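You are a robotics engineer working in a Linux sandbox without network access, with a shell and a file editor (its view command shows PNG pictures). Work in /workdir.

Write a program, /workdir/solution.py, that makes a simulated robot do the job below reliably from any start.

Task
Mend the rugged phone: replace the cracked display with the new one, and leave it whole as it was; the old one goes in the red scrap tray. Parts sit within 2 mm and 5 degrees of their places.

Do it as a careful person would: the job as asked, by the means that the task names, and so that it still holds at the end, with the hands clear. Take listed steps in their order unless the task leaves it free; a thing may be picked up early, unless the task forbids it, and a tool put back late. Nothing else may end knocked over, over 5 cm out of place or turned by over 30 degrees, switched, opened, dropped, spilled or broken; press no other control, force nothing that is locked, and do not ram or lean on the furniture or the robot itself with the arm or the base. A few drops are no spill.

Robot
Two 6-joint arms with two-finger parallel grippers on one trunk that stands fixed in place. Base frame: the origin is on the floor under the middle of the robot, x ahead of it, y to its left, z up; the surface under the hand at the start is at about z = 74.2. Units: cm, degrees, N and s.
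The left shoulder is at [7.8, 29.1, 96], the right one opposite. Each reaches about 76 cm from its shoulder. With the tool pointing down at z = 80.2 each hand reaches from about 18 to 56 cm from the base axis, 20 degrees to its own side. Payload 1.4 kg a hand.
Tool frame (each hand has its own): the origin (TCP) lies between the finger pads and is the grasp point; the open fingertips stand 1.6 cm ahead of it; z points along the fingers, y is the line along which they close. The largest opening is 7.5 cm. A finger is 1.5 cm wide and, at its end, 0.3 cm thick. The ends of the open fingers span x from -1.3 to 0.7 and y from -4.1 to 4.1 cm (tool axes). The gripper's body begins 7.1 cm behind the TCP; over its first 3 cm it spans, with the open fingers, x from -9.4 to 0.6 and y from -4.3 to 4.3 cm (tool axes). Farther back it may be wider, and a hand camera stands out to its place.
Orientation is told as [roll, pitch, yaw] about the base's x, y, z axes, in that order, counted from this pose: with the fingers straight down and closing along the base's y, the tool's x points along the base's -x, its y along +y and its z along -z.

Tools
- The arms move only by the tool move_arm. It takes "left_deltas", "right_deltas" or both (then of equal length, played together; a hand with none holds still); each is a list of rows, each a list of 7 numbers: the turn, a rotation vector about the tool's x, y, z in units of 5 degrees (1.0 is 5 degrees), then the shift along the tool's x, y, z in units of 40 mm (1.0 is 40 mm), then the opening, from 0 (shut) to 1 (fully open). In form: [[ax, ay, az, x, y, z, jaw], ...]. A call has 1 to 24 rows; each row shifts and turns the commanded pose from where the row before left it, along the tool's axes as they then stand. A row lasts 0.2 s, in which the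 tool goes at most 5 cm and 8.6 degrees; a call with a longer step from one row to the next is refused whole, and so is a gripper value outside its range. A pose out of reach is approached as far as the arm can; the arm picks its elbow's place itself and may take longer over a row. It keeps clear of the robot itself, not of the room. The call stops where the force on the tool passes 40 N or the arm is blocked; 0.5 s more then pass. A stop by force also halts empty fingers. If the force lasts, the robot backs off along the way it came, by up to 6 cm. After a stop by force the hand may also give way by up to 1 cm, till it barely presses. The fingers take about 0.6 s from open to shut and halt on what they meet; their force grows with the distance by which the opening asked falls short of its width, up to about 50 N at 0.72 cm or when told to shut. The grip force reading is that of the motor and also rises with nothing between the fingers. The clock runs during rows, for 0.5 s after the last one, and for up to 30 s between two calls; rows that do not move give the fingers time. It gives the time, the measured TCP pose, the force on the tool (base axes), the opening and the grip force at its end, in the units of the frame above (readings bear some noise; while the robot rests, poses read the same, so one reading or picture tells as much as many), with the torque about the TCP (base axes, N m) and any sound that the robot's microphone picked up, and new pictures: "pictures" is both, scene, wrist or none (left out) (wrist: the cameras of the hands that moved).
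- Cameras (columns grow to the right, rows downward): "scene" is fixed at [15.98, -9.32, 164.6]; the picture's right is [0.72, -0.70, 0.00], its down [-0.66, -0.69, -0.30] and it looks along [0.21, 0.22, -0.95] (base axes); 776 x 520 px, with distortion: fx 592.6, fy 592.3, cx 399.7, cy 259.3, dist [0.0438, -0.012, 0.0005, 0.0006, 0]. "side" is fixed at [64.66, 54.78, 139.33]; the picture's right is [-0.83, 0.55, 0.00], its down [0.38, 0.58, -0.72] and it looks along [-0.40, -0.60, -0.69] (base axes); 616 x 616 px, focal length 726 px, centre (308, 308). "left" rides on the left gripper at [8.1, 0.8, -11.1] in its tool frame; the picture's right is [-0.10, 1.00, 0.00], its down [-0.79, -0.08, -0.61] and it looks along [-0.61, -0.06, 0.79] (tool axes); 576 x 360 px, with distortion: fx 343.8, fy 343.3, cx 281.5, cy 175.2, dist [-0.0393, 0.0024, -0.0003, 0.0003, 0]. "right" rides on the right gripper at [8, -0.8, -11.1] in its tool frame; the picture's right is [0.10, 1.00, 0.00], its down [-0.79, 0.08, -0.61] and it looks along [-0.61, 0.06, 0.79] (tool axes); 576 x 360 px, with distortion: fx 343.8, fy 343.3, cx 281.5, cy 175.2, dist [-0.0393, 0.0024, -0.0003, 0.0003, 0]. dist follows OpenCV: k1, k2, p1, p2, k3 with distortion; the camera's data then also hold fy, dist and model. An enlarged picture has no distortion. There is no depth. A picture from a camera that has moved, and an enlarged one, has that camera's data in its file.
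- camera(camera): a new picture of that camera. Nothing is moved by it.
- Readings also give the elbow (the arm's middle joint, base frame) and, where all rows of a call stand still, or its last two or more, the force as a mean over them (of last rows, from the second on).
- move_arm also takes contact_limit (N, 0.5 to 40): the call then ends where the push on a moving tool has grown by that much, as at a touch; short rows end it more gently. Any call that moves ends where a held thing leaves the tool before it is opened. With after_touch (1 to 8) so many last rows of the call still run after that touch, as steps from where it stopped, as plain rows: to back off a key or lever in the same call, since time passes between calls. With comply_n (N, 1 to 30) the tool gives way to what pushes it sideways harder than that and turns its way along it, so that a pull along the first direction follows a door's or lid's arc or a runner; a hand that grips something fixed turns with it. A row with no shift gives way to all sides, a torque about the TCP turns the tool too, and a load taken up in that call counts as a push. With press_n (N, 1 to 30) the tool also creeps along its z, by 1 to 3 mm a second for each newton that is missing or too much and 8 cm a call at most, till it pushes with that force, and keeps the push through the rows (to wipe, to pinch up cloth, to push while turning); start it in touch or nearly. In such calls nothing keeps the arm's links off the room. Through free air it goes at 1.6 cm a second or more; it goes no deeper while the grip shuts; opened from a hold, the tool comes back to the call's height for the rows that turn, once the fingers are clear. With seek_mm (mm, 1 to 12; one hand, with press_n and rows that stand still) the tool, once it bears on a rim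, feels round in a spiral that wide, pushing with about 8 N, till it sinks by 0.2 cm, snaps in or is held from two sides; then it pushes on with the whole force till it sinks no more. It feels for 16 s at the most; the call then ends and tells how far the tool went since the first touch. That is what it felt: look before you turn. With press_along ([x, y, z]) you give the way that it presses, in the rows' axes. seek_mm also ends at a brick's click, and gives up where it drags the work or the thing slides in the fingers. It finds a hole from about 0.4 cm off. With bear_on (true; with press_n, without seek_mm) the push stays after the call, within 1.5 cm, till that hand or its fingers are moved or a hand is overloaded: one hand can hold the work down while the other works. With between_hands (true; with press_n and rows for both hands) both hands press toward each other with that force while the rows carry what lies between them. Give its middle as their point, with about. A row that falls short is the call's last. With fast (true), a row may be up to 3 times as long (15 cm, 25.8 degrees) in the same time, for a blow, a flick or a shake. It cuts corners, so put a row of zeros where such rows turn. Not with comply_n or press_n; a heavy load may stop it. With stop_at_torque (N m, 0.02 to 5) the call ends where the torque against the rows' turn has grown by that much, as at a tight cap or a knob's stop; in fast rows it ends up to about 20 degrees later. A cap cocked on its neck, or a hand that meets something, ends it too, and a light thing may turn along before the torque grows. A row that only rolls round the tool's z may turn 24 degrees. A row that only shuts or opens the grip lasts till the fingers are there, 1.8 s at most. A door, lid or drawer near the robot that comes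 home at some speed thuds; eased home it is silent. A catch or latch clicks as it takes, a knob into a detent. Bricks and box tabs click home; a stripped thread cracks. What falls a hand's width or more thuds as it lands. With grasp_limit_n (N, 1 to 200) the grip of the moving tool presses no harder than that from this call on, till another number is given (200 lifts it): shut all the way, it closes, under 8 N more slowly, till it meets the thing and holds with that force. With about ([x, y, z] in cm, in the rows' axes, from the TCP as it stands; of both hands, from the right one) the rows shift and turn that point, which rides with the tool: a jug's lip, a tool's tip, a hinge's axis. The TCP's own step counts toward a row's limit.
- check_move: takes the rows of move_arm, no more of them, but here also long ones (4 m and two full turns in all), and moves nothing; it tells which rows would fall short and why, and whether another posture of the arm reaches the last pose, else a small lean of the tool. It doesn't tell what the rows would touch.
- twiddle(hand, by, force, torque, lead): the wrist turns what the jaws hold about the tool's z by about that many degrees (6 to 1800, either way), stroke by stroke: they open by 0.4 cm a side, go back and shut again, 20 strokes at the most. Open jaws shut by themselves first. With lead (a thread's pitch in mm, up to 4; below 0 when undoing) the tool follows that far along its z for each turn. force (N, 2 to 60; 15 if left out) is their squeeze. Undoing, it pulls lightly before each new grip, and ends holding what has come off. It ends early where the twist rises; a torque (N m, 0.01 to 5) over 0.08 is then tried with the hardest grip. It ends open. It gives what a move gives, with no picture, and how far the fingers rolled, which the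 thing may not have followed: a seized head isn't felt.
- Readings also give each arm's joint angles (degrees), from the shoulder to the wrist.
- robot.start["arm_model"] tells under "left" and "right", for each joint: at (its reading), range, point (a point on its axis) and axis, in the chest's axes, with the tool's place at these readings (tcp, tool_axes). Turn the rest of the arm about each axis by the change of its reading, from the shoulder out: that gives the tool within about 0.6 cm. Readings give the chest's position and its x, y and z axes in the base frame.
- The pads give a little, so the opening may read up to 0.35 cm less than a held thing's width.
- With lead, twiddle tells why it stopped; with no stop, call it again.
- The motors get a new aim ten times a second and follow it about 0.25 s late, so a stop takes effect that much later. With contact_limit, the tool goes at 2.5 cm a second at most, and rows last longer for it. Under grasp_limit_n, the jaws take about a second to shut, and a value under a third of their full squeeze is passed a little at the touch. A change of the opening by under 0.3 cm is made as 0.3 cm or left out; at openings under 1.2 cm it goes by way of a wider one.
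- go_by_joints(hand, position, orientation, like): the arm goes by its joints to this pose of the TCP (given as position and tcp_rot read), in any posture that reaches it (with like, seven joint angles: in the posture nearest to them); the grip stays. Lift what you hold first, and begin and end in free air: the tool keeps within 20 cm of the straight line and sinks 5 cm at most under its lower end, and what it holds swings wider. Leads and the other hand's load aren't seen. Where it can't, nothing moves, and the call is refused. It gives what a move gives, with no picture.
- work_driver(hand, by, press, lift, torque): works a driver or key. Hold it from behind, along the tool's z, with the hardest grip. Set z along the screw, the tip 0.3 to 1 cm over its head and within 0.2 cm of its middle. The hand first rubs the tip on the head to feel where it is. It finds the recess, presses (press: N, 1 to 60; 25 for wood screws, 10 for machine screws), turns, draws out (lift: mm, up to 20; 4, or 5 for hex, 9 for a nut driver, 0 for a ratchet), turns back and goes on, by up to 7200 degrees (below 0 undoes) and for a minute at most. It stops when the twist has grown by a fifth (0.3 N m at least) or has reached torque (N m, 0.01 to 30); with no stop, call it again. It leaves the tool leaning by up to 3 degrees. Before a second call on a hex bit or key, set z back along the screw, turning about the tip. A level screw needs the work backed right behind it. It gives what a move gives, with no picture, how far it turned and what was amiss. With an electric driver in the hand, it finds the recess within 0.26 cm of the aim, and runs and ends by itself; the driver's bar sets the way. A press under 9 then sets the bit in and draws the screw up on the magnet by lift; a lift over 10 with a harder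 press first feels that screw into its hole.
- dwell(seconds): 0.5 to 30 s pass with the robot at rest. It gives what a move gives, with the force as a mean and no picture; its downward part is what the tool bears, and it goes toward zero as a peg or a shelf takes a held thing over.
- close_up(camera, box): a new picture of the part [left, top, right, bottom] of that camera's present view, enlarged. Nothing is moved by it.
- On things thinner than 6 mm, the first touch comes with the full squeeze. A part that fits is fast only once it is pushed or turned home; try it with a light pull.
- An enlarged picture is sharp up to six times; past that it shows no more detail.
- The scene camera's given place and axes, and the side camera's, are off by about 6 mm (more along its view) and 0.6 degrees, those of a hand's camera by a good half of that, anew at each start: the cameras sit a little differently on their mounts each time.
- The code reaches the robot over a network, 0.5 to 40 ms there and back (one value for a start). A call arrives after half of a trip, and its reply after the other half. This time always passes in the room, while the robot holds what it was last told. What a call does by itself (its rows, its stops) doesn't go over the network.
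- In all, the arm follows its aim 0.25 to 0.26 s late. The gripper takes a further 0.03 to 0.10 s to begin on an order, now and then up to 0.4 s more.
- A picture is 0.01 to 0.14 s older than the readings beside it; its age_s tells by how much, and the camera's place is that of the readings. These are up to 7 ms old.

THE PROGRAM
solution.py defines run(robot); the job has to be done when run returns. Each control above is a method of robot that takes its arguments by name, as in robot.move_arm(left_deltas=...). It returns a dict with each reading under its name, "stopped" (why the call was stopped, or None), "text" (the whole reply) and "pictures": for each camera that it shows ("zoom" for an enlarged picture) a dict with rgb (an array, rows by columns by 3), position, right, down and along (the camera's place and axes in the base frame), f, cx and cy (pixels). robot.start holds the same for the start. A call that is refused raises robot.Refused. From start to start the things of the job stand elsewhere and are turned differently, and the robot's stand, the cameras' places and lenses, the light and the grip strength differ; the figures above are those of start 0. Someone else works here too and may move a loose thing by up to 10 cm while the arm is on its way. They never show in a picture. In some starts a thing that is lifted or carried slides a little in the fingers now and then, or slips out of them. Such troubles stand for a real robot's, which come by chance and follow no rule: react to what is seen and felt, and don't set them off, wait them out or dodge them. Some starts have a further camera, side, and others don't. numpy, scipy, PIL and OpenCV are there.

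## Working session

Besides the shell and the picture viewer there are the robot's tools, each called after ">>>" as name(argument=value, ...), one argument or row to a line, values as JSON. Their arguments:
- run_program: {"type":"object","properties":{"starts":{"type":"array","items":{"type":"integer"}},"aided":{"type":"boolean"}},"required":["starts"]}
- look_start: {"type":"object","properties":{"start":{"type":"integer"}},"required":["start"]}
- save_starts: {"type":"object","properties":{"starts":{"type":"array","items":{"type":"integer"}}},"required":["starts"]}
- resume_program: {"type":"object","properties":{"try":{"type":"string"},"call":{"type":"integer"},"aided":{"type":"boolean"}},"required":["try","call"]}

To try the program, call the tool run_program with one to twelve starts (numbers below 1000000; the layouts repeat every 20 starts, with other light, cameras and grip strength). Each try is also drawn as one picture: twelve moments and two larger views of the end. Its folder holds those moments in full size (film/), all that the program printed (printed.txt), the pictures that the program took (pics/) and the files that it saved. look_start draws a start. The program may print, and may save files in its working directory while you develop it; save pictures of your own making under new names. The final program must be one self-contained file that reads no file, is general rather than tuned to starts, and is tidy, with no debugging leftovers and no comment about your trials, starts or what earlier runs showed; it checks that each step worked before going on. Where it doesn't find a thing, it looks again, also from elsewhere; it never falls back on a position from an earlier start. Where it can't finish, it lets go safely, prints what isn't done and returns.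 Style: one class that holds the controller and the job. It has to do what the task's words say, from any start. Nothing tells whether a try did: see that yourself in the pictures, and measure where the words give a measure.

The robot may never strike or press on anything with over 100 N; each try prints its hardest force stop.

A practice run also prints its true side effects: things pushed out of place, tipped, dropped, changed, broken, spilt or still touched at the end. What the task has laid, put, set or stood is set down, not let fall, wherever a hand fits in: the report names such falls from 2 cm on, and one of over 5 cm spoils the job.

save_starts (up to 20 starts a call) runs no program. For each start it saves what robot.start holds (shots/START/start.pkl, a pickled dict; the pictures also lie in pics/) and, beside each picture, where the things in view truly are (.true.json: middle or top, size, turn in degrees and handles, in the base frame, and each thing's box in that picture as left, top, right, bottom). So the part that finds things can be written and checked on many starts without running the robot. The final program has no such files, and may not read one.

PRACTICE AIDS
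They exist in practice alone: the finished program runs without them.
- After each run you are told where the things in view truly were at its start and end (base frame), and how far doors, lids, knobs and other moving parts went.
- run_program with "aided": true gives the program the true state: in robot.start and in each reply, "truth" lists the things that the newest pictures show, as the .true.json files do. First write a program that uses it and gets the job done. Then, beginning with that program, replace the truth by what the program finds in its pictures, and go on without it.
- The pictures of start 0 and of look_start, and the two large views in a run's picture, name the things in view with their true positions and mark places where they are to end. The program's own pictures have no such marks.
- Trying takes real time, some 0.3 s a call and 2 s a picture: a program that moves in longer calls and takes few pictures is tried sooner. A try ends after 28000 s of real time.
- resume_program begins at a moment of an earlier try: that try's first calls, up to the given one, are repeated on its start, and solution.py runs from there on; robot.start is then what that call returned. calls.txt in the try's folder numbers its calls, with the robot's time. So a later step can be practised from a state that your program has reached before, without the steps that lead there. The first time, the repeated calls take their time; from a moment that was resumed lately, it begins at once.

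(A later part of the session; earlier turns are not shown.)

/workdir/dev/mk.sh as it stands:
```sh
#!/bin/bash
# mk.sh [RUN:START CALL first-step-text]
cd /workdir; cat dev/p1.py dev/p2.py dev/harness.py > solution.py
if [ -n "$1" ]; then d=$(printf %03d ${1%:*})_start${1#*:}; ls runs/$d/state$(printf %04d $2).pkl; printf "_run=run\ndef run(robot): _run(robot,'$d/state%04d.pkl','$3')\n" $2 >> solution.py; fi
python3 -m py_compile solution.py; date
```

```bash
cd /workdir; sed -n 440,870p dev/p2.py
```

```text
        half = np.array([max(PARTS[name]['size'][0], 1.6), PARTS[name]['opening'] / 2 + .4]) + margin
        phone, points = self.where('fixture'), np.dstack([GRID, np.full(GRID.shape[:2], BENCH)])
        bare = self.free & (self.ground(points, .6) == BENCH) & (GRID[..., 0] < phone[0, 3] + 10)
        ways, rooms = np.zeros(bare.shape, bool), []
        for end, share in itertools.product(('tray', 'rest'), np.linspace(0, 1, 12)):
            middle = phone[:2, 3] + share * (self.where(end)[:2, 3] - phone[:2, 3])
            ways |= (np.abs(GRID - middle) < ([7, 6] if share else [9, 9.5])).all(-1)
        for yaw in (heading(phone), -60):
            axes = turn(z=yaw)
            footprint = (np.abs((GRID[:101, :101] - GRID[50, 50]) @ axes[:2, :2]) < half).all(-1)
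            fits = share_of(bare & (self.ground(points + 1.5 * margin * axes[:, 0], .6) < BENCH + 1.5)) > .9999
            places, crowding = points[::3, ::3][fits], share_of(ways)[fits]
            order = np.argsort(np.linalg.norm(places[:, :2] - near, axis=1) + 30 * np.sqrt(np.abs(crowding)))
            rooms += [flat(*place, yaw) for place in places[order]]
        return rooms + [self.spot[name]] if name in self.spot else rooms

    def find_room(self, hand, name, near, usable):
        """The nearest usable room, a tight one if need be; looks over more of the mat while there is none."""
        for _ in itertools.chain([None], self.vantages(hand, near)):
            for T in self.rooms(name, near, 1) + self.rooms(name, near, .4):
                if usable(T):
                    return T
        raise RuntimeError('there is no room on the mat')

    def strength(self, q):
        """The hardest push on the phone that the soft right arm can give in this posture."""
        T = forward(self.arm['right'], q)
        give = np.linalg.norm(gap(pushing(self.arm['right'], q, 10 * downward(T)), T)[:3])
        return min(MOST_PUSH, 10 * MOST_GIVE / give)

    def plan_pull(self, name):
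        """A grasp on a snap fit and a way in for the holding hand, with room between the hands and force to spare."""
        def merit(choice, along):
            grasp, way = grasp_pose(name, choice[0], along), holding_way(body, *choice[1:])
            holder, worker = [extents(T, shut) for T in way], extents(part @ grasp, gripping)
            room = min(clearance(holder[2][6:], others) - .3, clearance(holder[2], pulled) + .8,
                       clearance(holder[0], base) - 2.2)
            apart = min(clearance(extent, worker) - spare for extent, spare in zip(holder, (1.2, 0, 0)))
            value = min(apart, 2.2) + min(apart - 1, 0) + min(room, 1.5) + 2 * min(room - .7, 0)
            if min(apart, room) < 0:
                return value - 20
            q, bend = self.posture('right', way[2]), min(self.bend('left', T @ grasp) for T in places)
            if q is None or not bend:
                return value - 10
            leeway = min(q[2] - 38, np.abs(q[:, None] - self.arm['right']['range']).min(), 18)
            spare = self.strength(q) - holding_force(PARTS[name]['seat'][0, 3] + along, choice[1])
            return value + (.35 + .1 * self.attempt) * min(spare, 1.5) + .08 * leeway + .05 * min(bend, 52)

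        def most_lean(along):
            grasps = ((lean, part @ grasp_pose(name, lean, along)) for lean in range(31, 0, -2))
            return next((lean for lean, T in grasps
                         if self.bend('left', T) and self.can_reach('left', pose([-.4 * self.attempt, 0, 0]) @ T)), 0)

        body, part = self.where('body'), self.where(name)
        leans = {along: most_lean(along) for along in PARTS[name]['pull_at']}
        places = [part] + [self.where(each) for each in ['reserve'] if name == 'bezel' and each in self.things]
        shut, gripping = hand_pieces('right', 0), hand_pieces('left', width_of(name))
        pulled = extents(part, [np.r_[piece, piece + [0, 0, .7]] for piece in pieces_of(name)])
        others = np.concatenate([extents(body, SURROUNDINGS)]
                                + [extents(self.where(each), box_of(each)) for each in self.things])
        base, plans, rng = extents(np.eye(4), ROBOT_BASE), [], np.random.default_rng(self.attempt)
        for enough in (6.5, 5.5, 3):
            for along, spin in itertools.product(filter(leans.get, leans), ((-115, -45), (45, 115))):
                bounds = [(0, leans[along]), *HOLD_CHOICES, spin]
                result = differential_evolution(lambda choice: -merit(choice, along), bounds,
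                                                maxiter=28, popsize=7, polish=False, seed=rng)
                grasp, way = grasp_pose(name, result.x[0], along), holding_way(body, *result.x[1:])
                if self.can_go(left=[self.as_read('left', part @ grasp)] * 4, right=[self.aim['right']] + way):
                    plans.append((-result.fun, grasp, way))
            if plans and max(plan[0] for plan in plans) > enough:
                return max(plans, key=lambda plan: plan[0])[1:]
        raise RuntimeError(f'there is no way to hold the phone down beside the {name}')

    # ------------------------------------------------------------ looking

    def picture(self, camera, box=None):
        if box:
            view = make_view(self.robot.close_up(camera=camera, box=box)['pictures']['zoom'])
        else:
            view = make_view(self.robot.camera(camera=camera)['pictures'][camera])
        if camera in HOME:
            self.in_camera.setdefault(camera, inv(view['pose']) @ self.reading(camera))
        return dict(view, camera=camera)

    def scene(self, view):
        """All known things as a scene whose root is a picture's camera."""
        scene, camera = {name: dict(thing) for name, thing in self.things.items()}, view['camera']
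        for hand in HOME:
            scene[hand] = dict(on='bench', pose=self.tool(hand), shape=hand_shape(hand, self.opening(hand), .6))
        if camera not in HOME:
            return dict(scene, bench=dict(on='camera', pose=inv(view['pose'])))
        shape = hand_shape(camera, self.opening(camera), .15)
        scene[camera] = dict(on='camera', pose=self.in_camera[camera], shape=shape)
        return dict(scene, slack=dict(on=camera, pose=np.eye(4)), bench=dict(on='slack', pose=inv(self.tool(camera))))

    def match(self, view, names, spreads, search=0, least=.6):
        """Track these things in a picture; if enough of their edges match, keep the result and give their share."""
        scene, hand = self.scene(view), view['camera']
        for name in {*self.on(hand), *self.astray} - set(names):
            scene[name]['shape'] = [dict(solid, material=FINGER) for solid in scene[name]['shape']]
        share = track(view, scene, names, spreads, search)
        if share < least or names[0] in self.astray and len(visible_edges(view, scene, names)['uv']) < 34:
            return 0
        if 'slack' in spreads:
            truly, read = inv(scene['slack']['pose'] @ scene['bench']['pose']), self.reckoned(hand)
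            self.bias[hand] = (truly[:3, 3] - read[:3, 3], read[:3, :3].T @ truly[:3, :3])
        for name in set(spreads) & set(self.things):
            self.things[name]['pose'] = scene[name]['pose']
        return share

    def locate(self, view, names, spread, search=0, least=.6):
        """Match a thing, with what it carries, in any of its looks; a stray part also in any way that it may lie."""
        name = names[0]
        thing, results = self.things[name], []
        looks = [thing['shape']] + [shape for shape in THINGS[name]['looks'] if shape is not thing['shape']]
        starts = [thing['pose']]
        if search and name in self.astray:
            starts += [T for T in self.resting(name) if not np.allclose(T, starts[0], atol=.01)]
        for start, shape in itertools.product(starts, looks):
            self.things[name] = dict(thing, pose=start, shape=shape)
            results.append((self.match(view, names, {name: spread}, search, least), self.things[name]))
            if results[-1][0] > (.85 if name in self.astray else 0):
                break
        share, self.things[name] = max(results, key=lambda result: result[0])
        return share

    def match_phone(self, view, search=0, loose=None):
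        """Correct a hand's bias by the phone; the left hand also follows the body's play in the fixture."""
        spreads = dict(slack=np.array([1, 1, 1, 3, 3, 3]) * (.22 + .7 * search ** .5))
        if view['camera'] == 'left':
            spreads['body'] = [.02, .02, 1e-3, 1e-2, 1e-2, .15]
        if loose:
            spreads[loose] = PARTS[loose].get('sway', (.1, .1, .05, .5, .5, 1))
        found = self.match(view, ['fixture', 'body'] + self.on('body'), spreads, search)
        play = np.array([.1, .1, 0, 0, 0, .8])
        self.things['body']['pose'] = twist(np.clip(gap(self.things['body']['pose'], np.eye(4)), -play, play))
        return found

    def see_phone(self, hand, box, search=0, loose=None):
        view = self.picture(hand, box)
        if not (self.match_phone(view, search, loose) or self.match_phone(view, search + 1.8, loose)):
            raise RuntimeError(f'the phone does not look as expected to the {hand} hand')
        return view

    def see(self, hand, name, search=0):
        """Correct a thing's pose by a close picture; says whether it is there."""
        box = THINGS[name].get('view', LONG_VIEW)
        if self.things[name]['on'] == 'body':
            view = self.see_phone(hand, box, search, None if name in self.snapped else name)
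            return (self.locate(view, [name], STILL, least=.4)
                    or self.locate(view, [name], [.5, .5, .3, 4, 4, 8], 1.2, .7))
        view, tilt = self.picture(hand, box), .3 if THINGS[name]['size'][0] < 1 else 1.
        if name in self.astray:
            tilt = 10 if search else 4
            self.match_phone(view, search)
        spread = [1, 1, .5, tilt, tilt, 5] if search else [.2, .2, .15, tilt / 2, tilt / 2, 1.5]
        share = self.locate(view, [name], spread, search, .6 - .04 * min(self.attempt, 4) * (search < 1))
        if search > 1 and 'fallen' in THINGS[name] and not self.has_fallen(name):
            self.check_upright(view, name, share)
        return share

    def check_upright(self, view, name, share):
        """Make sure that a bumper, which matches a picture by this share, does not match far better fallen over."""
        upright = self.things[name]
        self.things[name] = dict(upright, shape=THINGS[name]['fallen'])
        if self.match(view, [name], {name: [1, 1, .5, 2, 2, 5]}, 2, max(.8, share + .15)):
            self.astray.add(name)
            raise RuntimeError(f'the {name} has fallen over')
        self.things[name] = upright

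    def map_mat(self, view):
        """Note where a picture shows bare mat. The arms may hide it from the scene camera."""
        tone, known = overhead(view, self.scene(view), BENCH)
        mat = cv2.medianBlur((resemblance(tone, SHADE) > .4).astype(np.uint8), 7) > 0
        self.free = np.where(~grown(known != MAT, .6) & (mat | (view['camera'] in HOME)), mat, self.free)

    def vantages(self, hand, near):
        """Wide pictures of the bench from one place after another, beginning with those best for this point."""
        side, middle = 1 if hand == 'left' else -1, self.where('fixture')[1, 3]
        places = [pose([x, middle + side * y, 90], DOWN) for x in (25, 35) for y in (-13, 1, 15, 29)]
        places.sort(key=lambda T: np.linalg.norm(T[:2, 3] + [5, 0] - near))
        for T in [None] + [T for T in places if self.bend(hand, T)]:
            for each in HOME:
                if T is None or each != hand:
                    self.go_home(each)
            if T is not None:
                self.travel(hand, T)
            view = self.picture('scene' if T is None else hand)
            self.map_mat(view)
            yield view

    def seek(self, hand, name, foot=0):
        """Search the bench for a thing whose foot is about so high, with what it carries.
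        A stray part that is to go on the phone counts as found once the left hand has seen it from close by,
        or if it shows very clearly in a place where that hand cannot look at it."""
        def not_its_twin():
            return all(np.linalg.norm(gap(self.where(name), self.where(twin))[:2]) > 1.5 for twin in twins)

        last, wanted = self.where(name), name in self.astray and name != 'cracked display'
        names = [name] + self.on(name) + [part for base in self.on(name) for part in self.on(base)]
        length, width, height = THINGS[name]['size']
        twins = [each for each in self.things if each != name and THINGS[each]['looks'] is THINGS[name]['looks']]
        self.put(name, 'bench', np.eye(4))
        template = from_above({each: self.things[each] for each in names}, np.hypot(length, width) + 1.5)
        self.put(name, 'bench', last)
        for view in self.vantages(hand, last[:2, 3]):
            others = {key: node for key, node in self.scene(view).items() if key not in names}
            plan = overhead(view, others, BENCH + foot + .8 * height)
            places = (hole_pairs(*plan) if name in BRACKETS else []) + best_places(template, *plan)
            for x, y, yaw in places + [(*last[:2, 3], heading(last))] * (name in self.astray):
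                self.put(name, 'bench', flat(x, y, BENCH + foot, yaw))
                share = self.confirm(view, names)
                if share and not_its_twin() and (not wanted or self.inspect(name, share > .9) and not_its_twin()):
                    return
            self.put(name, 'bench', last)
        raise RuntimeError(f'the {name} is nowhere to be seen')

    def inspect(self, name, trusted):
        """Look at a stray part from just above it, if the left hand can get there."""
        T = self.lowered(name, flat(*self.where(name)[:3, 3], heading(self.where(name))))
        grasp, merit = self.best_grasp('left', name, T)
        above = rise(PARTS[name]['size'][2] + 2.5) @ T @ grasp
        self.go_home('right')
        if not (merit and self.can_reach('left', above)):
            return trusted
        self.grip('left', PARTS[name]['opening'])
        self.travel('left', above)
        return self.see('left', name, 2)

    def confirm(self, view, names):
        """Check a thing's supposed place in an enlarged picture and refine it; gives the share of edges that match."""
        def along_sight(T, height):
            return pose(eye + (T[:3, 3] - eye) * (height - eye[2]) / (T[2, 3] - eye[2]), T[:3, :3])

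        name, guess = names[0], self.where(names[0])
        length, width, height = THINGS[name]['size']
        around = corners(span(length + 2), span(width + 2), (0, height))
        uv = pixels(view, apply(placed(self.scene(view), name), around))
        half = np.minimum(np.array([1.6, 1]) * (np.ptp(uv, axis=0) / [3.2, 2]).max(), view['size'] / 2)
        middle = np.clip(uv.mean(0), half, view['size'] - half)
        view = self.picture(view['camera'], [int(v) for v in (*middle - half, *middle + half)])
        eye, tilt = inv(placed(self.scene(view), 'bench'))[:3, 3], 2
        if name in self.astray:
            tilt = 6
            self.put(name, 'bench', along_sight(guess, self.resting(name)[0][2, 3]))
            self.put(name, 'bench', self.resting(name)[0])
        share = self.locate(view, names, [1, 1, 1, tilt, tilt, 8], 1.5)
        T = self.where(name)
        if name in self.astray:
            self.things[name]['pose'] = along_sight(T, self.lowered(name, along_sight(T, guess[2, 3]))[2, 3])
        else:
            self.put(name, 'bench', along_sight(flat(*T[:3, 3], heading(T)), guess[2, 3]))
        return share

    def calibrate(self, hand):
        """Find the fingers in the hand's own camera, over bare mat."""
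        def above(T):
            return T @ pose([-3, 0, 4.6], DOWN)

        near = self.where('fixture')[:2, 3] + [-8 + 4 * self.attempt, 12 if hand == 'left' else -11]
        self.travel(hand, above(self.find_room(hand, 'grey bumper', near, lambda T: self.bend(hand, above(T)))))
        self.grip(hand, 5.3)
        view = self.picture(hand, CLOSE_VIEW)
        scene = {hand: dict(on='camera', pose=inv(view['pose']) @ self.reading(hand))}
        priors = {hand: (scene[hand]['pose'], np.array([.5, .5, .5, .3, .3, .3]))}
        points, tangents = finger_outline(self.opening(hand))
        for reach in (40, 12, 7, 4, 3):
            S = project_edges(view, scene[hand]['pose'], points, tangents)
            S.update(name=np.full(len(points), hand), a=np.full(len(points), FINGER), b=np.full(len(points), MAT))
            if reach > 12:
                shifts = [find_shifts(view, chosen(S, side * points[:, 1] > 0), np.eye(3), 1.1)[0] for side in (1, -1)]
                seen, quality = pixels(view, S['at'] + np.repeat(shifts, len(points) // 2, 0)), np.ones(len(points))
            else:
                seen, quality = find_edges(view, S, reach)
            miss = adjust(view, scene, priors, S, seen, 2 * quality, min(8, max(1, reach / 3)))
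        if ((quality > .2) & (np.abs(miss) < 1.3)).mean() < .75:
            raise RuntimeError(f'the {hand} fingers do not show clearly')
        self.in_camera[hand] = scene[hand]['pose']

    # ------------------------------------------------------------ taking and laying down

    def holds(self, hand, name):
        return -.5 < self.opening(hand) - width_of(name) < .15

    def grasp(self, hand, name, grasp):
        """Bring the open fingers down beside a part, steering by its picture, and shut them on it.
        They go higher where they meet something wider, and lower where they meet nothing."""
        def over(height):
            return self.where(name) @ rise(height) @ grasp

        part, stray = PARTS[name], name in self.astray
        opening = width_of(name) + .6 if stray else part['opening']
        self.grip(hand, opening)
        self.travel(hand, over(part['size'][2] + 2))
        self.expect(hand, name, 2)
        self.glide(hand, over(part['size'][2] + .6), step=.7)
        self.expect(hand, name, .6)
        sunk = np.clip((self.resting(name)[0] - self.where(name))[2, 3], 0, .3) if stray else 0
        room = self.finger_room(name, over(sunk)) if stray else 0
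        height = -np.clip(room, part['tips'] - part['size'][2] + .2, part['tips'] - .05) * stray
        if room + height > -.15:
            self.settle(hand, over(part['size'][2] + .3), ROUGH, 6)
            self.glide(hand, over(height + .03), step=.3)
        for again in range(5) if room + height > -.15 else ():
            self.settle(hand, over(height), [.12, .12, .06, 1, 1, 1.5], 6)
            self.expect(hand, name)
            self.settle(hand, over(height), [.25, .2, .06, 2, 2, 3], 8)
            self.relax(hand)
            if not again and not self.within(hand, over(height), [.3, .3, .12, 3, 3, 4]):
                continue
            self.grip(hand, width_of(name) - 1.1)
            if self.holds(hand, name):
                if self.things[name]['on'] == 'bench' and not stray:
                    self.spot[name] = self.where(name)
                x, _, z, roll, pitch, _ = gap(grasp @ inv(self.tool(hand)) @ self.where(name), np.eye(4))
                self.put(name, hand, self.tool(hand) @ inv(grasp) @ twist(np.array([x, 0, z, roll, pitch, 0])))
                return
            height += .08 if self.opening(hand) > width_of(name) else -.15
            self.grip(hand, opening)
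        if stray:
            self.drag(hand, name)
        raise RuntimeError(f'the fingers did not get hold of the {name}')

    def drag(self, hand, name):
        """Draw a stray part toward lower ground and easier reach: a wide one under the shut fingertips,
        a narrow one pinched by its long sides where the ground beside them is lowest."""
        def effort(shift):
            ground = self.ground(around + shift * 2 / 3, 0, but=name)
            return (ground ** 2).sum() + np.linalg.norm(T[:2, 3] + shift[:2] - EASY_REACH)

        def merit(touch):
            tips = apply(touch, corners(span(.6), np.linspace(-.5, .5, 5) * opening, [1.6]))
            ground = self.ground(tips, .3, pieces_of, name).max() - BENCH
            return min(self.bend(hand, touch), 50) - 10 * opening * ground - 20 * abs(touch[2, 1])

        T, (length, width, height) = self.lowered(name, self.where(name)), PARTS[name]['size']
        around = apply(T, underside([corners(span(length), span(width + 1.5), [0])]))
        shift = min((turn(z=bearing)[:, 0] * 4.5 for bearing in range(0, 360, 15)), key=effort)
        if length < 1:
            opening, depth, points = 4., .9, corners([0], (0, -1.3, 1.3), [0])
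            yaws = heading(T) + np.array([-90, 90, -110, 110, -70, 70])
        else:
            opening, depth, points, yaws = 0., 2.4, [[PARTS[name].get('drag_at', 0), 0, height]], [0, -70]
        touches = [pose(point, turn(roll, -lean, yaw) @ DOWN) @ rise(-1.6)
                   for yaw, point, lean, roll in itertools.product(yaws, apply(T, points), (0, 15, 30), (0, -20, 20))]
        touch = next((T for T in sorted(touches, key=merit, reverse=True)
                      if self.bend(hand, T) and self.can_reach(hand, rise(.7 - depth) @ T)), None)
        if touch is None:
            return
        self.lift(hand, 3)
        self.grip(hand, opening)
        self.travel(hand, rise(2) @ touch)
        self.glide(hand, rise(-depth) @ touch, step=.4)
        self.grip(hand, 0)
        self.glide(hand, pose(shift) @ rise(-depth) @ touch, step=.4)
        self.relax(hand)
        self.grip(hand, opening)
        self.lift(hand, 4)

    def expect(self, hand, name, search=0):
        """Make sure that a thing is about where it was; if not, have the step begin anew."""
        if self.see(hand, name, search):
            return
        if name == 'tray':
            self.seek(hand, name)
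        elif name not in self.snapped:
            self.lose(name)
        raise RuntimeError(f'the {name} was not where it had been')

    def lose(self, name):
        T = self.where(name)
        self.put(name, 'bench', self.lowered(name, flat(*T[:3, 3], heading(T))))
        self.astray.add(name)

    def take(self, hand, name, destination):
        """Pick up a loose part with a grasp that also suits its destination; a stray one where there is room."""
        if self.things[name]['on'] == hand:
            return
        T, stray = self.where(name), name in self.astray
        alongs = [None] + [0, -2, 2, -4, 4] * (stray and PARTS[name]['size'][0] > 4)
        options = [(merit + 100 * min(self.finger_room(name, T @ grasp), 0) * stray - 2 * rank, grasp)
                   for rank, along in enumerate(alongs)
                   for grasp, merit in self.grasps(hand, name, T, destination, along=along) if merit]
        for _, grasp in sorted(options, key=lambda option: -option[0]):
            if self.can_reach(hand, T @ grasp):
                self.grasp(hand, name, grasp)
                return self.lift(hand, 1.3, .4)
        if stray:
            self.drag(hand, name)
        elif self.things[name]['on'] == 'bench':
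            self.astray.add(name)
        raise RuntimeError(f'the {name} is out of reach')

    def lay(self, hand, name, T):
        """Set the held part down at T, let go and see that it lies there."""
        goal = T @ inv(self.things[name]['pose'])
        self.travel(hand, rise(1.2) @ goal)
        self.glide(hand, rise(-.7) @ goal, step=.3)
        self.relax(hand)
        self.put(name, 'bench', flat(*self.where(name)[:2, 3], T[2, 3], heading(self.where(name))))
        self.astray.discard(name)
        self.grip(hand, PARTS[name]['opening'])
        self.lift(hand, PARTS[name]['size'][2] + 2)
        self.expect(hand, name, 1.3)

    def park(self, hand, name, near, suits):
        """Lay the held part on the nearest free mat that suits."""
        def usable(T):
            bend = min(self.bend(hand, pose(shift) @ T @ held) for shift in ([0, 0, 0], [-1, 0, -1.5]))
            return bend > 42 and suits(T) and self.can_reach(hand, T @ held)

        held = inv(self.things[name]['pose'])
        for _ in range(4):
            T = self.find_room(hand, name, near, usable)
            self.travel(hand, rise(3) @ T @ held)
            self.map_mat(self.picture(hand))
            if any(np.allclose(T, room) for room in self.rooms(name, near, .1)):
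                return self.lay(hand, name, T)
        raise RuntimeError(f'there is no room for the {name}')

    def stand_up(self, name):
        """Take a fallen bumper with the hand leaning one way and set it down with the hand leaning the other way,
        from where it rocks upright. If the hand has no room to lean so, move it as it lies to where it has."""
        def roomy(T):
            return self.bend('left', T) and clearance(extents(T, hand_pieces('left', 7.5)[4:]), others) > .5

        others = np.concatenate([extents(self.where(each), box_of(each)) for each in self.things if each != name])
        taking, leaving = (grasp_pose(name, lean) for lean in PARTS[name]['righting'])
        T, near = self.where(name), apply(self.where('fixture'), [-2, 13, 0])[:2]
        if roomy(T @ taking) and self.can_reach('left', T @ taking):
```

```bash
cd /workdir; sed -n 870,1300p dev/p2.py; dev/mk.sh
```

```text
        if roomy(T @ taking) and self.can_reach('left', T @ taking):
            self.grasp('left', name, taking)
            self.lift('left', 1.3, .4)
            self.put(name, 'left', self.tool('left') @ inv(leaving))
            self.park('left', name, near, lambda T: roomy(T @ leaving))
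        else:
            self.take('left', name, T)
            self.park('left', name, near, lambda T: roomy(pose([1, 0, -.5]) @ T @ taking) and roomy(T @ taking))

    # ------------------------------------------------------------ snap fits

    def rehearse(self, way):
        """Learn the right hand's bias on its way in, before the left hand hides the phone from it."""
        self.grip('right', 0)
        self.way_out = way[:1]
        for T, step, search in zip(way, (3, 1.5), (6, 1.2)):
            self.glide('right', T, step=step)
            self.see_phone('right', LONG_VIEW, search)
        self.stop_holding()

    def hold_down(self, way):
        """Press the phone into its fixture with the tips of the shut right hand."""
        back, over, touch = way
        self.way_out = [back]
        self.glide('right', back, step=3)
        self.set_aim('right', self.aim['right'])
        self.glide('right', over, step=1.5)
        self.settle('right', over, [.25, .25, .4, 2, 2, 2], 4)
        self.way_out = [self.tool('right'), back]
        self.glide('right', rise(-1.) @ touch, step=.5)
        q = self.joints('right')
        aims = [pushing(self.arm['right'], q, force * downward(touch)) for force in np.linspace(2, self.strength(q), 8)]
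        while aims and not self.can_go(right=aims):
            aims.pop()
        if self.part in self.snapped:
            self.command('right', aims)

    def stop_holding(self):
        """Draw the right hand back; after a trouble by a way farther from the left arm."""
        if self.way_out:
            aside = pose([0, -min(self.attempt, 3), 0])
            self.relax('right')
            self.glide('right', *[aside @ T for T in self.way_out], step=1.2)
            self.way_out = []
            self.glide('right', HOME['right'], step=3)
            self.set_aim('right', self.aim['right'])

    def pull_off(self, name):
        """Pull a snap fit off the phone, which the other hand holds down."""
        for hand in HOME:
            self.go_home(hand)
        grasp, way = self.plan_pull(name)
        self.rehearse(way)
        self.grasp('left', name, grasp)
        self.hold_down(way)
        start = self.tool('left')
        for height in (.7, 1.2, 1.8, 2.5, 3.5):
            if name in self.snapped and self.tool('left')[2, 3] < start[2, 3] + .6:
                self.glide('left', rise(height) @ start, step=.25)
        if name in self.snapped and not (self.tool('left')[2, 3] > start[2, 3] + .6 and self.phone_lies_flat()):
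            self.glide('left', rise(-.2) @ start, step=.25)
            raise RuntimeError(f'the {name} did not come off')
        if name == 'bezel':     # it springs up and pivots in the fingers; the phone levels it again
            self.glide('left', rise(.4) @ start, step=.3)
        self.stop_holding()
        self.glide('left', rise(2) @ start, step=.4)
        self.snapped.discard(name)
        self.see_fit(name, 1)

    def phone_lies_flat(self):
        view = self.see_phone('left', LONG_VIEW, .6)
        return self.match(view, ['body'] + self.on('body'), dict(body=STILL), least=.75)

    def press(self, name, most):
        """Push down harder and harder until the part snaps in, or the force reads more than most."""
        q = self.joints('left')
        for force in range(8, 49, 4):
            if name not in self.snapped and self.reply['left_ft_force'][2] < most:
                self.command('left', [pushing(self.arm['left'], q, [0, 0, -force])] * 2)
        self.relax('left')

    def press_home(self, name):
        """Press on a snap fit that lies on its seat, with a fingertip on either side of its middle."""
        def over(height):
            return rise(height) @ self.seat(name) @ touch

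        part = PARTS[name]
        grasp, _ = self.best_grasp('left', name, self.seat(name) @ pose([-part['along'], 0, 0]))
        touch = pose([-part['along'], 0, part['size'][2] - part['tips']]) @ grasp
        self.grip('left', 5.)
        self.travel('left', over(1.8))
        self.see_phone('left', LONG_VIEW, 1.2)
        self.glide('left', over(.7), step=.5)
        self.settle('left', stepped(over(.1), self.slant('left') * .5), [.2, .07, .2, 1, 1, 1])
        self.lower('left', over(-.1)[2, 3])
        self.press(name, 31)
        self.lift('left', 2)

    # ------------------------------------------------------------ fitting

    def measure_hold(self, name):
        """See how the part sits in the left hand, over the bare place that it came from."""
        above = rise(1.3) @ self.spot[name] @ inv(self.things[name]['pose'])
        if np.linalg.norm(gap(above, self.tool('left'))[:3]) > 2:
            self.travel('left', above)
        self.put(name, 'left', self.where(name))
        self.felt = False
        view = self.picture('left', PARTS[name]['view'])
        slid, least = (.05, .52) if 'bumper' in name else (.2, .65)     # the fingers hide a bumper's sides
        if not (self.match(view, [name], {name: [slid, .05, slid, .3, .3, .3]}, .4, least)
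                or self.match(view, [name], {name: [.5, .1, .5, 1, 8, 1]}, 1.2, .6 - .04 * self.attempt)):
            raise RuntimeError(f'the {name} does not show clearly in the hand')

    def see_fit(self, name, search=0):
        """See the phone, and whether the part that is held over it has slid or even pivoted in the fingers."""
        view = self.see_phone('left', PARTS[name]['view'], search)
        self.things[name]['shape'] = PARTS[name]['looks'][PARTS[name].get('aloft', 0)]
        kept, depth = self.match(view, [name], {name: STILL}, least=0), .02 if 'perch' in PARTS[name] else .4
        if any(self.match(view, [name], {name: [.4, .05, depth, .5, pivot, .5]}, .8, max(.75, kept + .2))
               for pivot, poor in ((.5, .75), (5, .55)) if kept < poor):
            self.felt = False

    def feel(self, name):
        """A picture tells little of how far off the held part is: rest it beside its seat, on the pegs or on a rail."""
        aside, height = PARTS[name]['perch']
        self.lower('left', self.align(name, (0, aside), FINE * [2, 1.5, 2, 2, 2, 2]) + height - .6)
        self.see_fit(name)
        eye, part = self.tool('left') @ inv(self.in_camera['left']), self.where(name)
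        line = (part @ mark_of(name) - eye)[:3, 3]
        correction = pose(line * (height - self.off_seat(name)[2]) / line[2])
        self.things[name]['pose'] = inv(self.tool('left')) @ correction @ part
        self.felt = True

    def align(self, name, shift, tolerance=FINE):
        """Bring the held part to where lowering it by the shoulder will take it into its seat, shifted
        so. Gives the tool's height for the seated part."""
        def over(height):
            entering = rise(entry) @ self.seat(name) @ pose([*shift, 0]) @ inv(self.things[name]['pose'])
            return stepped(entering, self.slant('left') * (height - entry))

        entry = PARTS[name]['entry']
        self.glide('left', over(entry + .55), step=.5)
        for _ in range(5):
            self.settle('left', over(entry + .45), tolerance)
            self.see_fit(name)
            if self.within('left', over(entry + .45), 1.4 * tolerance):
                break
        return over(0)[2, 3]

    def fit(self, name):
        """Bring the held part into its seat; where it rides on something, try a little aside."""
        part = PARTS[name]
        above = rise(part['entry'] + 1.2) @ self.seat(name) @ inv(self.things[name]['pose'])
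        if not self.bend('left', above):
            raise RuntimeError(f'the {name} is askew in the fingers')
        self.travel('left', above)
        self.see_fit(name, 1.5)
        if 'bumper' in name:
            tries = (self.hook_on(name, *ways) for ways in ((.35, .25), (.35, .45), (.55, .65), (.7, .1), (.2, .85)))
        else:
            steps = np.array([(0, 0), (0, 0), (1, 0), (-1, 0), (0, -1), (0, 1), (2, 0), (-2, 0)])
            tries = (self.set_in(name, shift) for shift in steps * min(.07, .7 * part['play'][0]) + [part['lead'], 0])
        if not any(tries):
            self.misfits += 1
            raise RuntimeError(f'the {name} does not go into its seat')

    def set_in(self, name, shift):
        """Lower a part until it or the fingers rest, and see whether it is in its seat."""
        if 'perch' in PARTS[name] and not self.felt:
            self.feel(name)
        self.lower('left', self.align(name, shift) - (.5 if name in BRACKETS else .3))
        self.see_fit(name)
        self.felt &= -.15 < self.off_seat(name)[2] < .48
        room = self.finger_room(name, self.seat(name) @ inv(self.things[name]['pose']))
        held_up = np.clip(-room, 0, .1) if 'display' in name else 0
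        return self.sits(name, held_up) and (self.felt or 'perch' not in PARTS[name])

    def hook_on(self, name, beyond, draw):
        """Lower a bumper so far beyond its seat, draw it so far back against the phone's end and press it on.
        If it stays high it rides on the bezel, where a push would tip the phone."""
        end = np.sign(PARTS[name]['seat'][0, 3])
        self.grip('left', width_of(name) - 1.1, 50)
        self.lower('left', self.align(name, (beyond * end, 0)) + .5)
        for height in (min(self.off_seat(name)[2] - .05, .35), -.1):
            drawn = self.seat(name) @ pose([-draw * end, 0, height])
            self.glide('left', drawn @ inv(self.things[name]['pose']), step=.2)
        if self.off_seat(name)[2] < .45:
            self.press(name, 27)
        return name in self.snapped

    def sits(self, name, held_up=0):
        x, y, z, _, _, yaw = self.off_seat(name)
        return ([abs(x), abs(y), z - held_up, abs(yaw)] < np.multiply(PARTS[name]['play'], 1 + self.misfits / 5)).all()

    def hover(self, name, along=None):
        """Bring the left hand to where it has a good view of a part's seat."""
        grasp, _ = self.best_grasp('left', name, self.seat(name), along=along)
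        self.travel('left', rise(2.2) @ self.seat(name) @ grasp)

    def seen_seated(self, name, search=.8):
        """See whether a part sits; the display at both ends, as it looks much the same with one of them lifted."""
        self.expect('left', name, search)
        if 'display' in name and self.sits(name):
            self.hover(name, 5)
            self.expect('left', name, search)
        return self.sits(name) and (name not in BRACKETS or self.pegs_show(name))

    def pegs_show(self, name):
        """A bracket that leans on the pegs has much the same outline as one that sits, but dark holes."""
        view, patch = self.picture('left', CLOSE_VIEW), underside([corners(span(.1), span(.1), [.39])], .04)
        points = apply(placed(self.scene(view), name), patch + np.array([[[0, y, 0]] for y in (0, 1.59, -1.59)]))
        top, *holes = read_at(view['rgb'], pixels(view, points)).min(-1).mean(1)
        return min(holes) > .26 * top

    def check_seat(self, name):
        if not self.seen_seated(name):
            self.misfits += 1
            raise RuntimeError(f'the {name} does not sit in its seat')

    def still_sits(self, name):
        if name not in self.on('body'):
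            return False
        self.grip('left', PARTS[name]['opening'])
        self.hover(name)
        return self.seen_seated(name, 1.5)

    # ------------------------------------------------------------ the job's steps

    def find_phone(self):
        self.put('fixture', 'bench', flat(42, 8, BENCH, 0))
        self.put('body', 'fixture', self.where('fixture'))
        for name in list(PARTS)[:-1]:
            self.put(name, 'body', self.seat(name))
        self.seek('left', 'fixture')

    def find_others(self):
        phone = self.where('fixture')
        self.put('worktop', 'bench', phone)
        self.put('tray', 'bench', phone @ pose([0, -20, 0]))
        self.seek('right', 'tray')
        self.put('new display', 'bench', phone @ pose([0, 15, 0]))
        self.seek('left', 'new display', 1.1)
        self.spot['new display'] = self.where('new display')
        self.put('rest', 'bench', rise(-1.1) @ self.where('new display'))

    def get_bearings(self, hand):
        display = self.where('cracked display')
        self.travel(hand, rise(6) @ display @ self.best_grasp(hand, 'cracked display', display)[0])
        self.see_phone(hand, LONG_VIEW, 5)

    def get_ready(self, hand):
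        self.calibrate(hand)
        if hand == 'left':
            self.get_bearings(hand)
        else:
            self.go_home(hand)

    def turn_to(self, name):
        """Begin work on a part. If it has strayed, find it; it may have fallen just about into its seat."""
        self.part = name
        if not self.on('right'):
            self.go_home('right')
        if self.has_fallen(name):
            self.stand_up(name)
        elif name in self.astray and self.things[name]['on'] == 'bench':
            self.seek('left' if self.where(name)[1, 3] > 0 else 'right', name, 1)
            if (np.abs(self.off_seat(name)) < [.5, .5, .6, 5, 5, 4]).all():
                self.put(name, 'body', self.where(name))
                self.astray.discard(name)

    def parking(self, name):
        """Where a part that is to go back on had best wait, and a test of whether it can be fetched from a place."""
        least = min(48, self.best_grasp('left', name, self.seat(name))[1] - 2)
        near = apply(self.where('fixture'), [PARTS[name]['seat'][0, 3] / 2, 11, 0])[:2]
        return near, lambda T: self.best_grasp('left', name, T, pose([-2, 0, 0]) @ T, self.seat(name))[1] > least

    def keep_room(self):
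        grasp, _ = self.plan_pull('bezel')
        near, suits = self.parking('bezel')
        room = self.find_room('left', 'bezel', near, lambda T: suits(T) and self.bend('left', T @ grasp) > 45)
        self.put('reserve', 'bench', room)

    def remove(self, name):
        """Take a part off the phone, or from wherever it has strayed, and lay it on the mat."""
        self.turn_to(name)
        if name in SNAP_FITS and not self.attempt:      # a stray pop is no proof that it is loose
            self.snapped.add(name)
        if name in self.snapped:
            self.pull_off(name)
        elif self.things[name]['on'] == 'bench' and name not in self.astray:
            return
        self.set_aside(name)

    def set_aside(self, name):
        self.take('left', name, self.where(name))
        if name == 'bezel':
            self.things.pop('reserve', None)
        self.park('left', name, *self.parking(name))

    def scrap(self, name):
        """Lay the old display in the tray; if no hand reaches both, pass it on by way of the mat."""
        def in_tray():
            return self.where('tray') @ rise(.4)

        def merit(hand, *places):
            return self.best_grasp(hand, name, *places)[1]

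        self.turn_to(name)
        for _ in range(3):
            outline = np.abs(apply(inv(in_tray()) @ self.where(name), box_of(name)[0]))
            if self.things[name]['on'] == 'bench' and (outline < [7.9, 5.4, 1.2]).all():
                return self.go_home('right')
            hand, other = sorted(HOME, reverse=True, key=lambda hand: (
                name in self.on(hand), merit(hand, self.where(name), in_tray()), merit(hand, self.where(name))))
            self.go_home(other)
            if hand == 'right' and self.bias[hand] is NO_BIAS and self.things[name]['on'] == 'body':
                self.get_bearings(hand)
            self.take(hand, name, in_tray() if merit(hand, self.where(name), in_tray()) else self.where(name))
            held = inv(self.things[name]['pose'])
            if self.bend(hand, rise(4) @ in_tray() @ held):
                self.travel(hand, rise(3.2) @ in_tray() @ held)
                self.expect(hand, 'tray', 2.5)
                self.lay(hand, name, in_tray())
            else:
                self.park(hand, name, (32, 0), lambda T: merit(other, T, in_tray()))
        raise RuntimeError('the tray is out of reach')

    def mount(self, name):
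        """Put a part on the phone. After a trouble with the bezel, see to the brackets under it first."""
        self.turn_to(name)
        recheck = name == 'bezel' and self.attempt and name not in self.snapped
        if recheck and name in self.on('body') or name in self.astray or name in self.on('left'):
            self.set_aside(name)
        for bracket in BRACKETS if recheck else ():
            if not self.still_sits(bracket):
                self.mount(bracket)
                self.part = name
        self.refasten(name)
        if name not in SNAP_FITS and self.still_sits(name):
            return
        if name in BRACKETS and name in self.on('body'):      # it may lean; the mat levels it
            self.set_aside(name)
        if name not in self.snapped:
            self.take('left', name, self.seat(name))
            self.measure_hold(name)
            self.fit(name)
            self.relax('left')
            self.put(name, 'body', self.seat(name))
            self.grip('left', PARTS[name]['opening'])
            self.lift('left', 2)
        if name in SNAP_FITS and name not in self.snapped:
            self.check_seat(name)
            self.press_home(name)
        if name in self.snapped:
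            self.put(name, 'body', self.seat(name))
        elif name in SNAP_FITS:
            raise RuntimeError(f'the {name} did not snap in')
        self.check_seat(name)
        self.refasten(name)

    def refasten(self, name):
        """Press home again what sprang loose while this part was being fitted."""
        for self.part in SNAP_FITS[:SNAP_FITS.index(name)] if name in SNAP_FITS else ():
            if self.part not in self.snapped:
                self.press_home(self.part)
                self.snapped.add(self.part)
        self.part = name

    def recover(self):
        """After a trouble: note what was lost from the fingers, and get the hands into free air."""
        for hand in HOME:
            for name in self.on(hand):
                if name in self.snapped:
                    self.put(name, 'body', self.seat(name))
                    self.grip(hand, PARTS[name]['opening'])
                elif not self.holds(hand, name):
                    self.lose(name)
        self.stop_holding()
        for hand in HOME:
            self.relax(hand)
            low = BENCH + 9 - self.tool(hand)[2, 3]
            if low > 0 and not self.on(hand):
                self.lift(hand, low)

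    def persist(self, step, *arguments):
        """Do a step, trying again after troubles; says whether it got done."""
        self.misfits = 0
        for self.attempt in range(9):
            try:
                if self.attempt:
                    self.recover()
                step(*arguments)
                return True
            except (RuntimeError, self.robot.Refused) as trouble:
                print(f'Trouble: {trouble}.')
        return False

    def withdraw(self):
        """Lay down whatever is held, if need be where it came from, and clear the hands away."""
        self.recover()
        for hand in HOME:
            for name in self.on(hand):
                if name in self.spot or self.attempt > 1:
                    self.lay(hand, name, self.spot.get(name, self.seat(name)))
                else:
                    self.park(hand, name, self.where(name)[:2, 3], lambda T: True)
            self.go_home(hand)

    def steps(self):
        steps = [('find the phone', self.find_phone), ('find the tray and the new display', self.find_others)]
        steps += [(f'set up the {hand} camera', self.get_ready, hand) for hand in ('right', 'left')]
        steps += [('find room for the bezel', self.keep_room)]
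        steps += [(f'take off the {name}', self.remove, name) for name in list(PARTS)[:-2]]
        steps += [('lay the cracked display in the tray', self.scrap, 'cracked display')]
        steps += [(f'fit the {name}', self.mount, name) for name in list(PARTS)[::-1] if name != 'cracked display']
        return steps

    def mend(self):
        steps = self.steps()
        while steps and self.persist(*steps[0][1:]):
            steps.pop(0)
        self.persist(self.withdraw)
        print('Not done: ' + ', '.join(step[0] for step in steps) + '.' if steps else 'The phone is mended.')


def run(robot):
    Mender(robot).mend()
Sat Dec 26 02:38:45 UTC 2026
```

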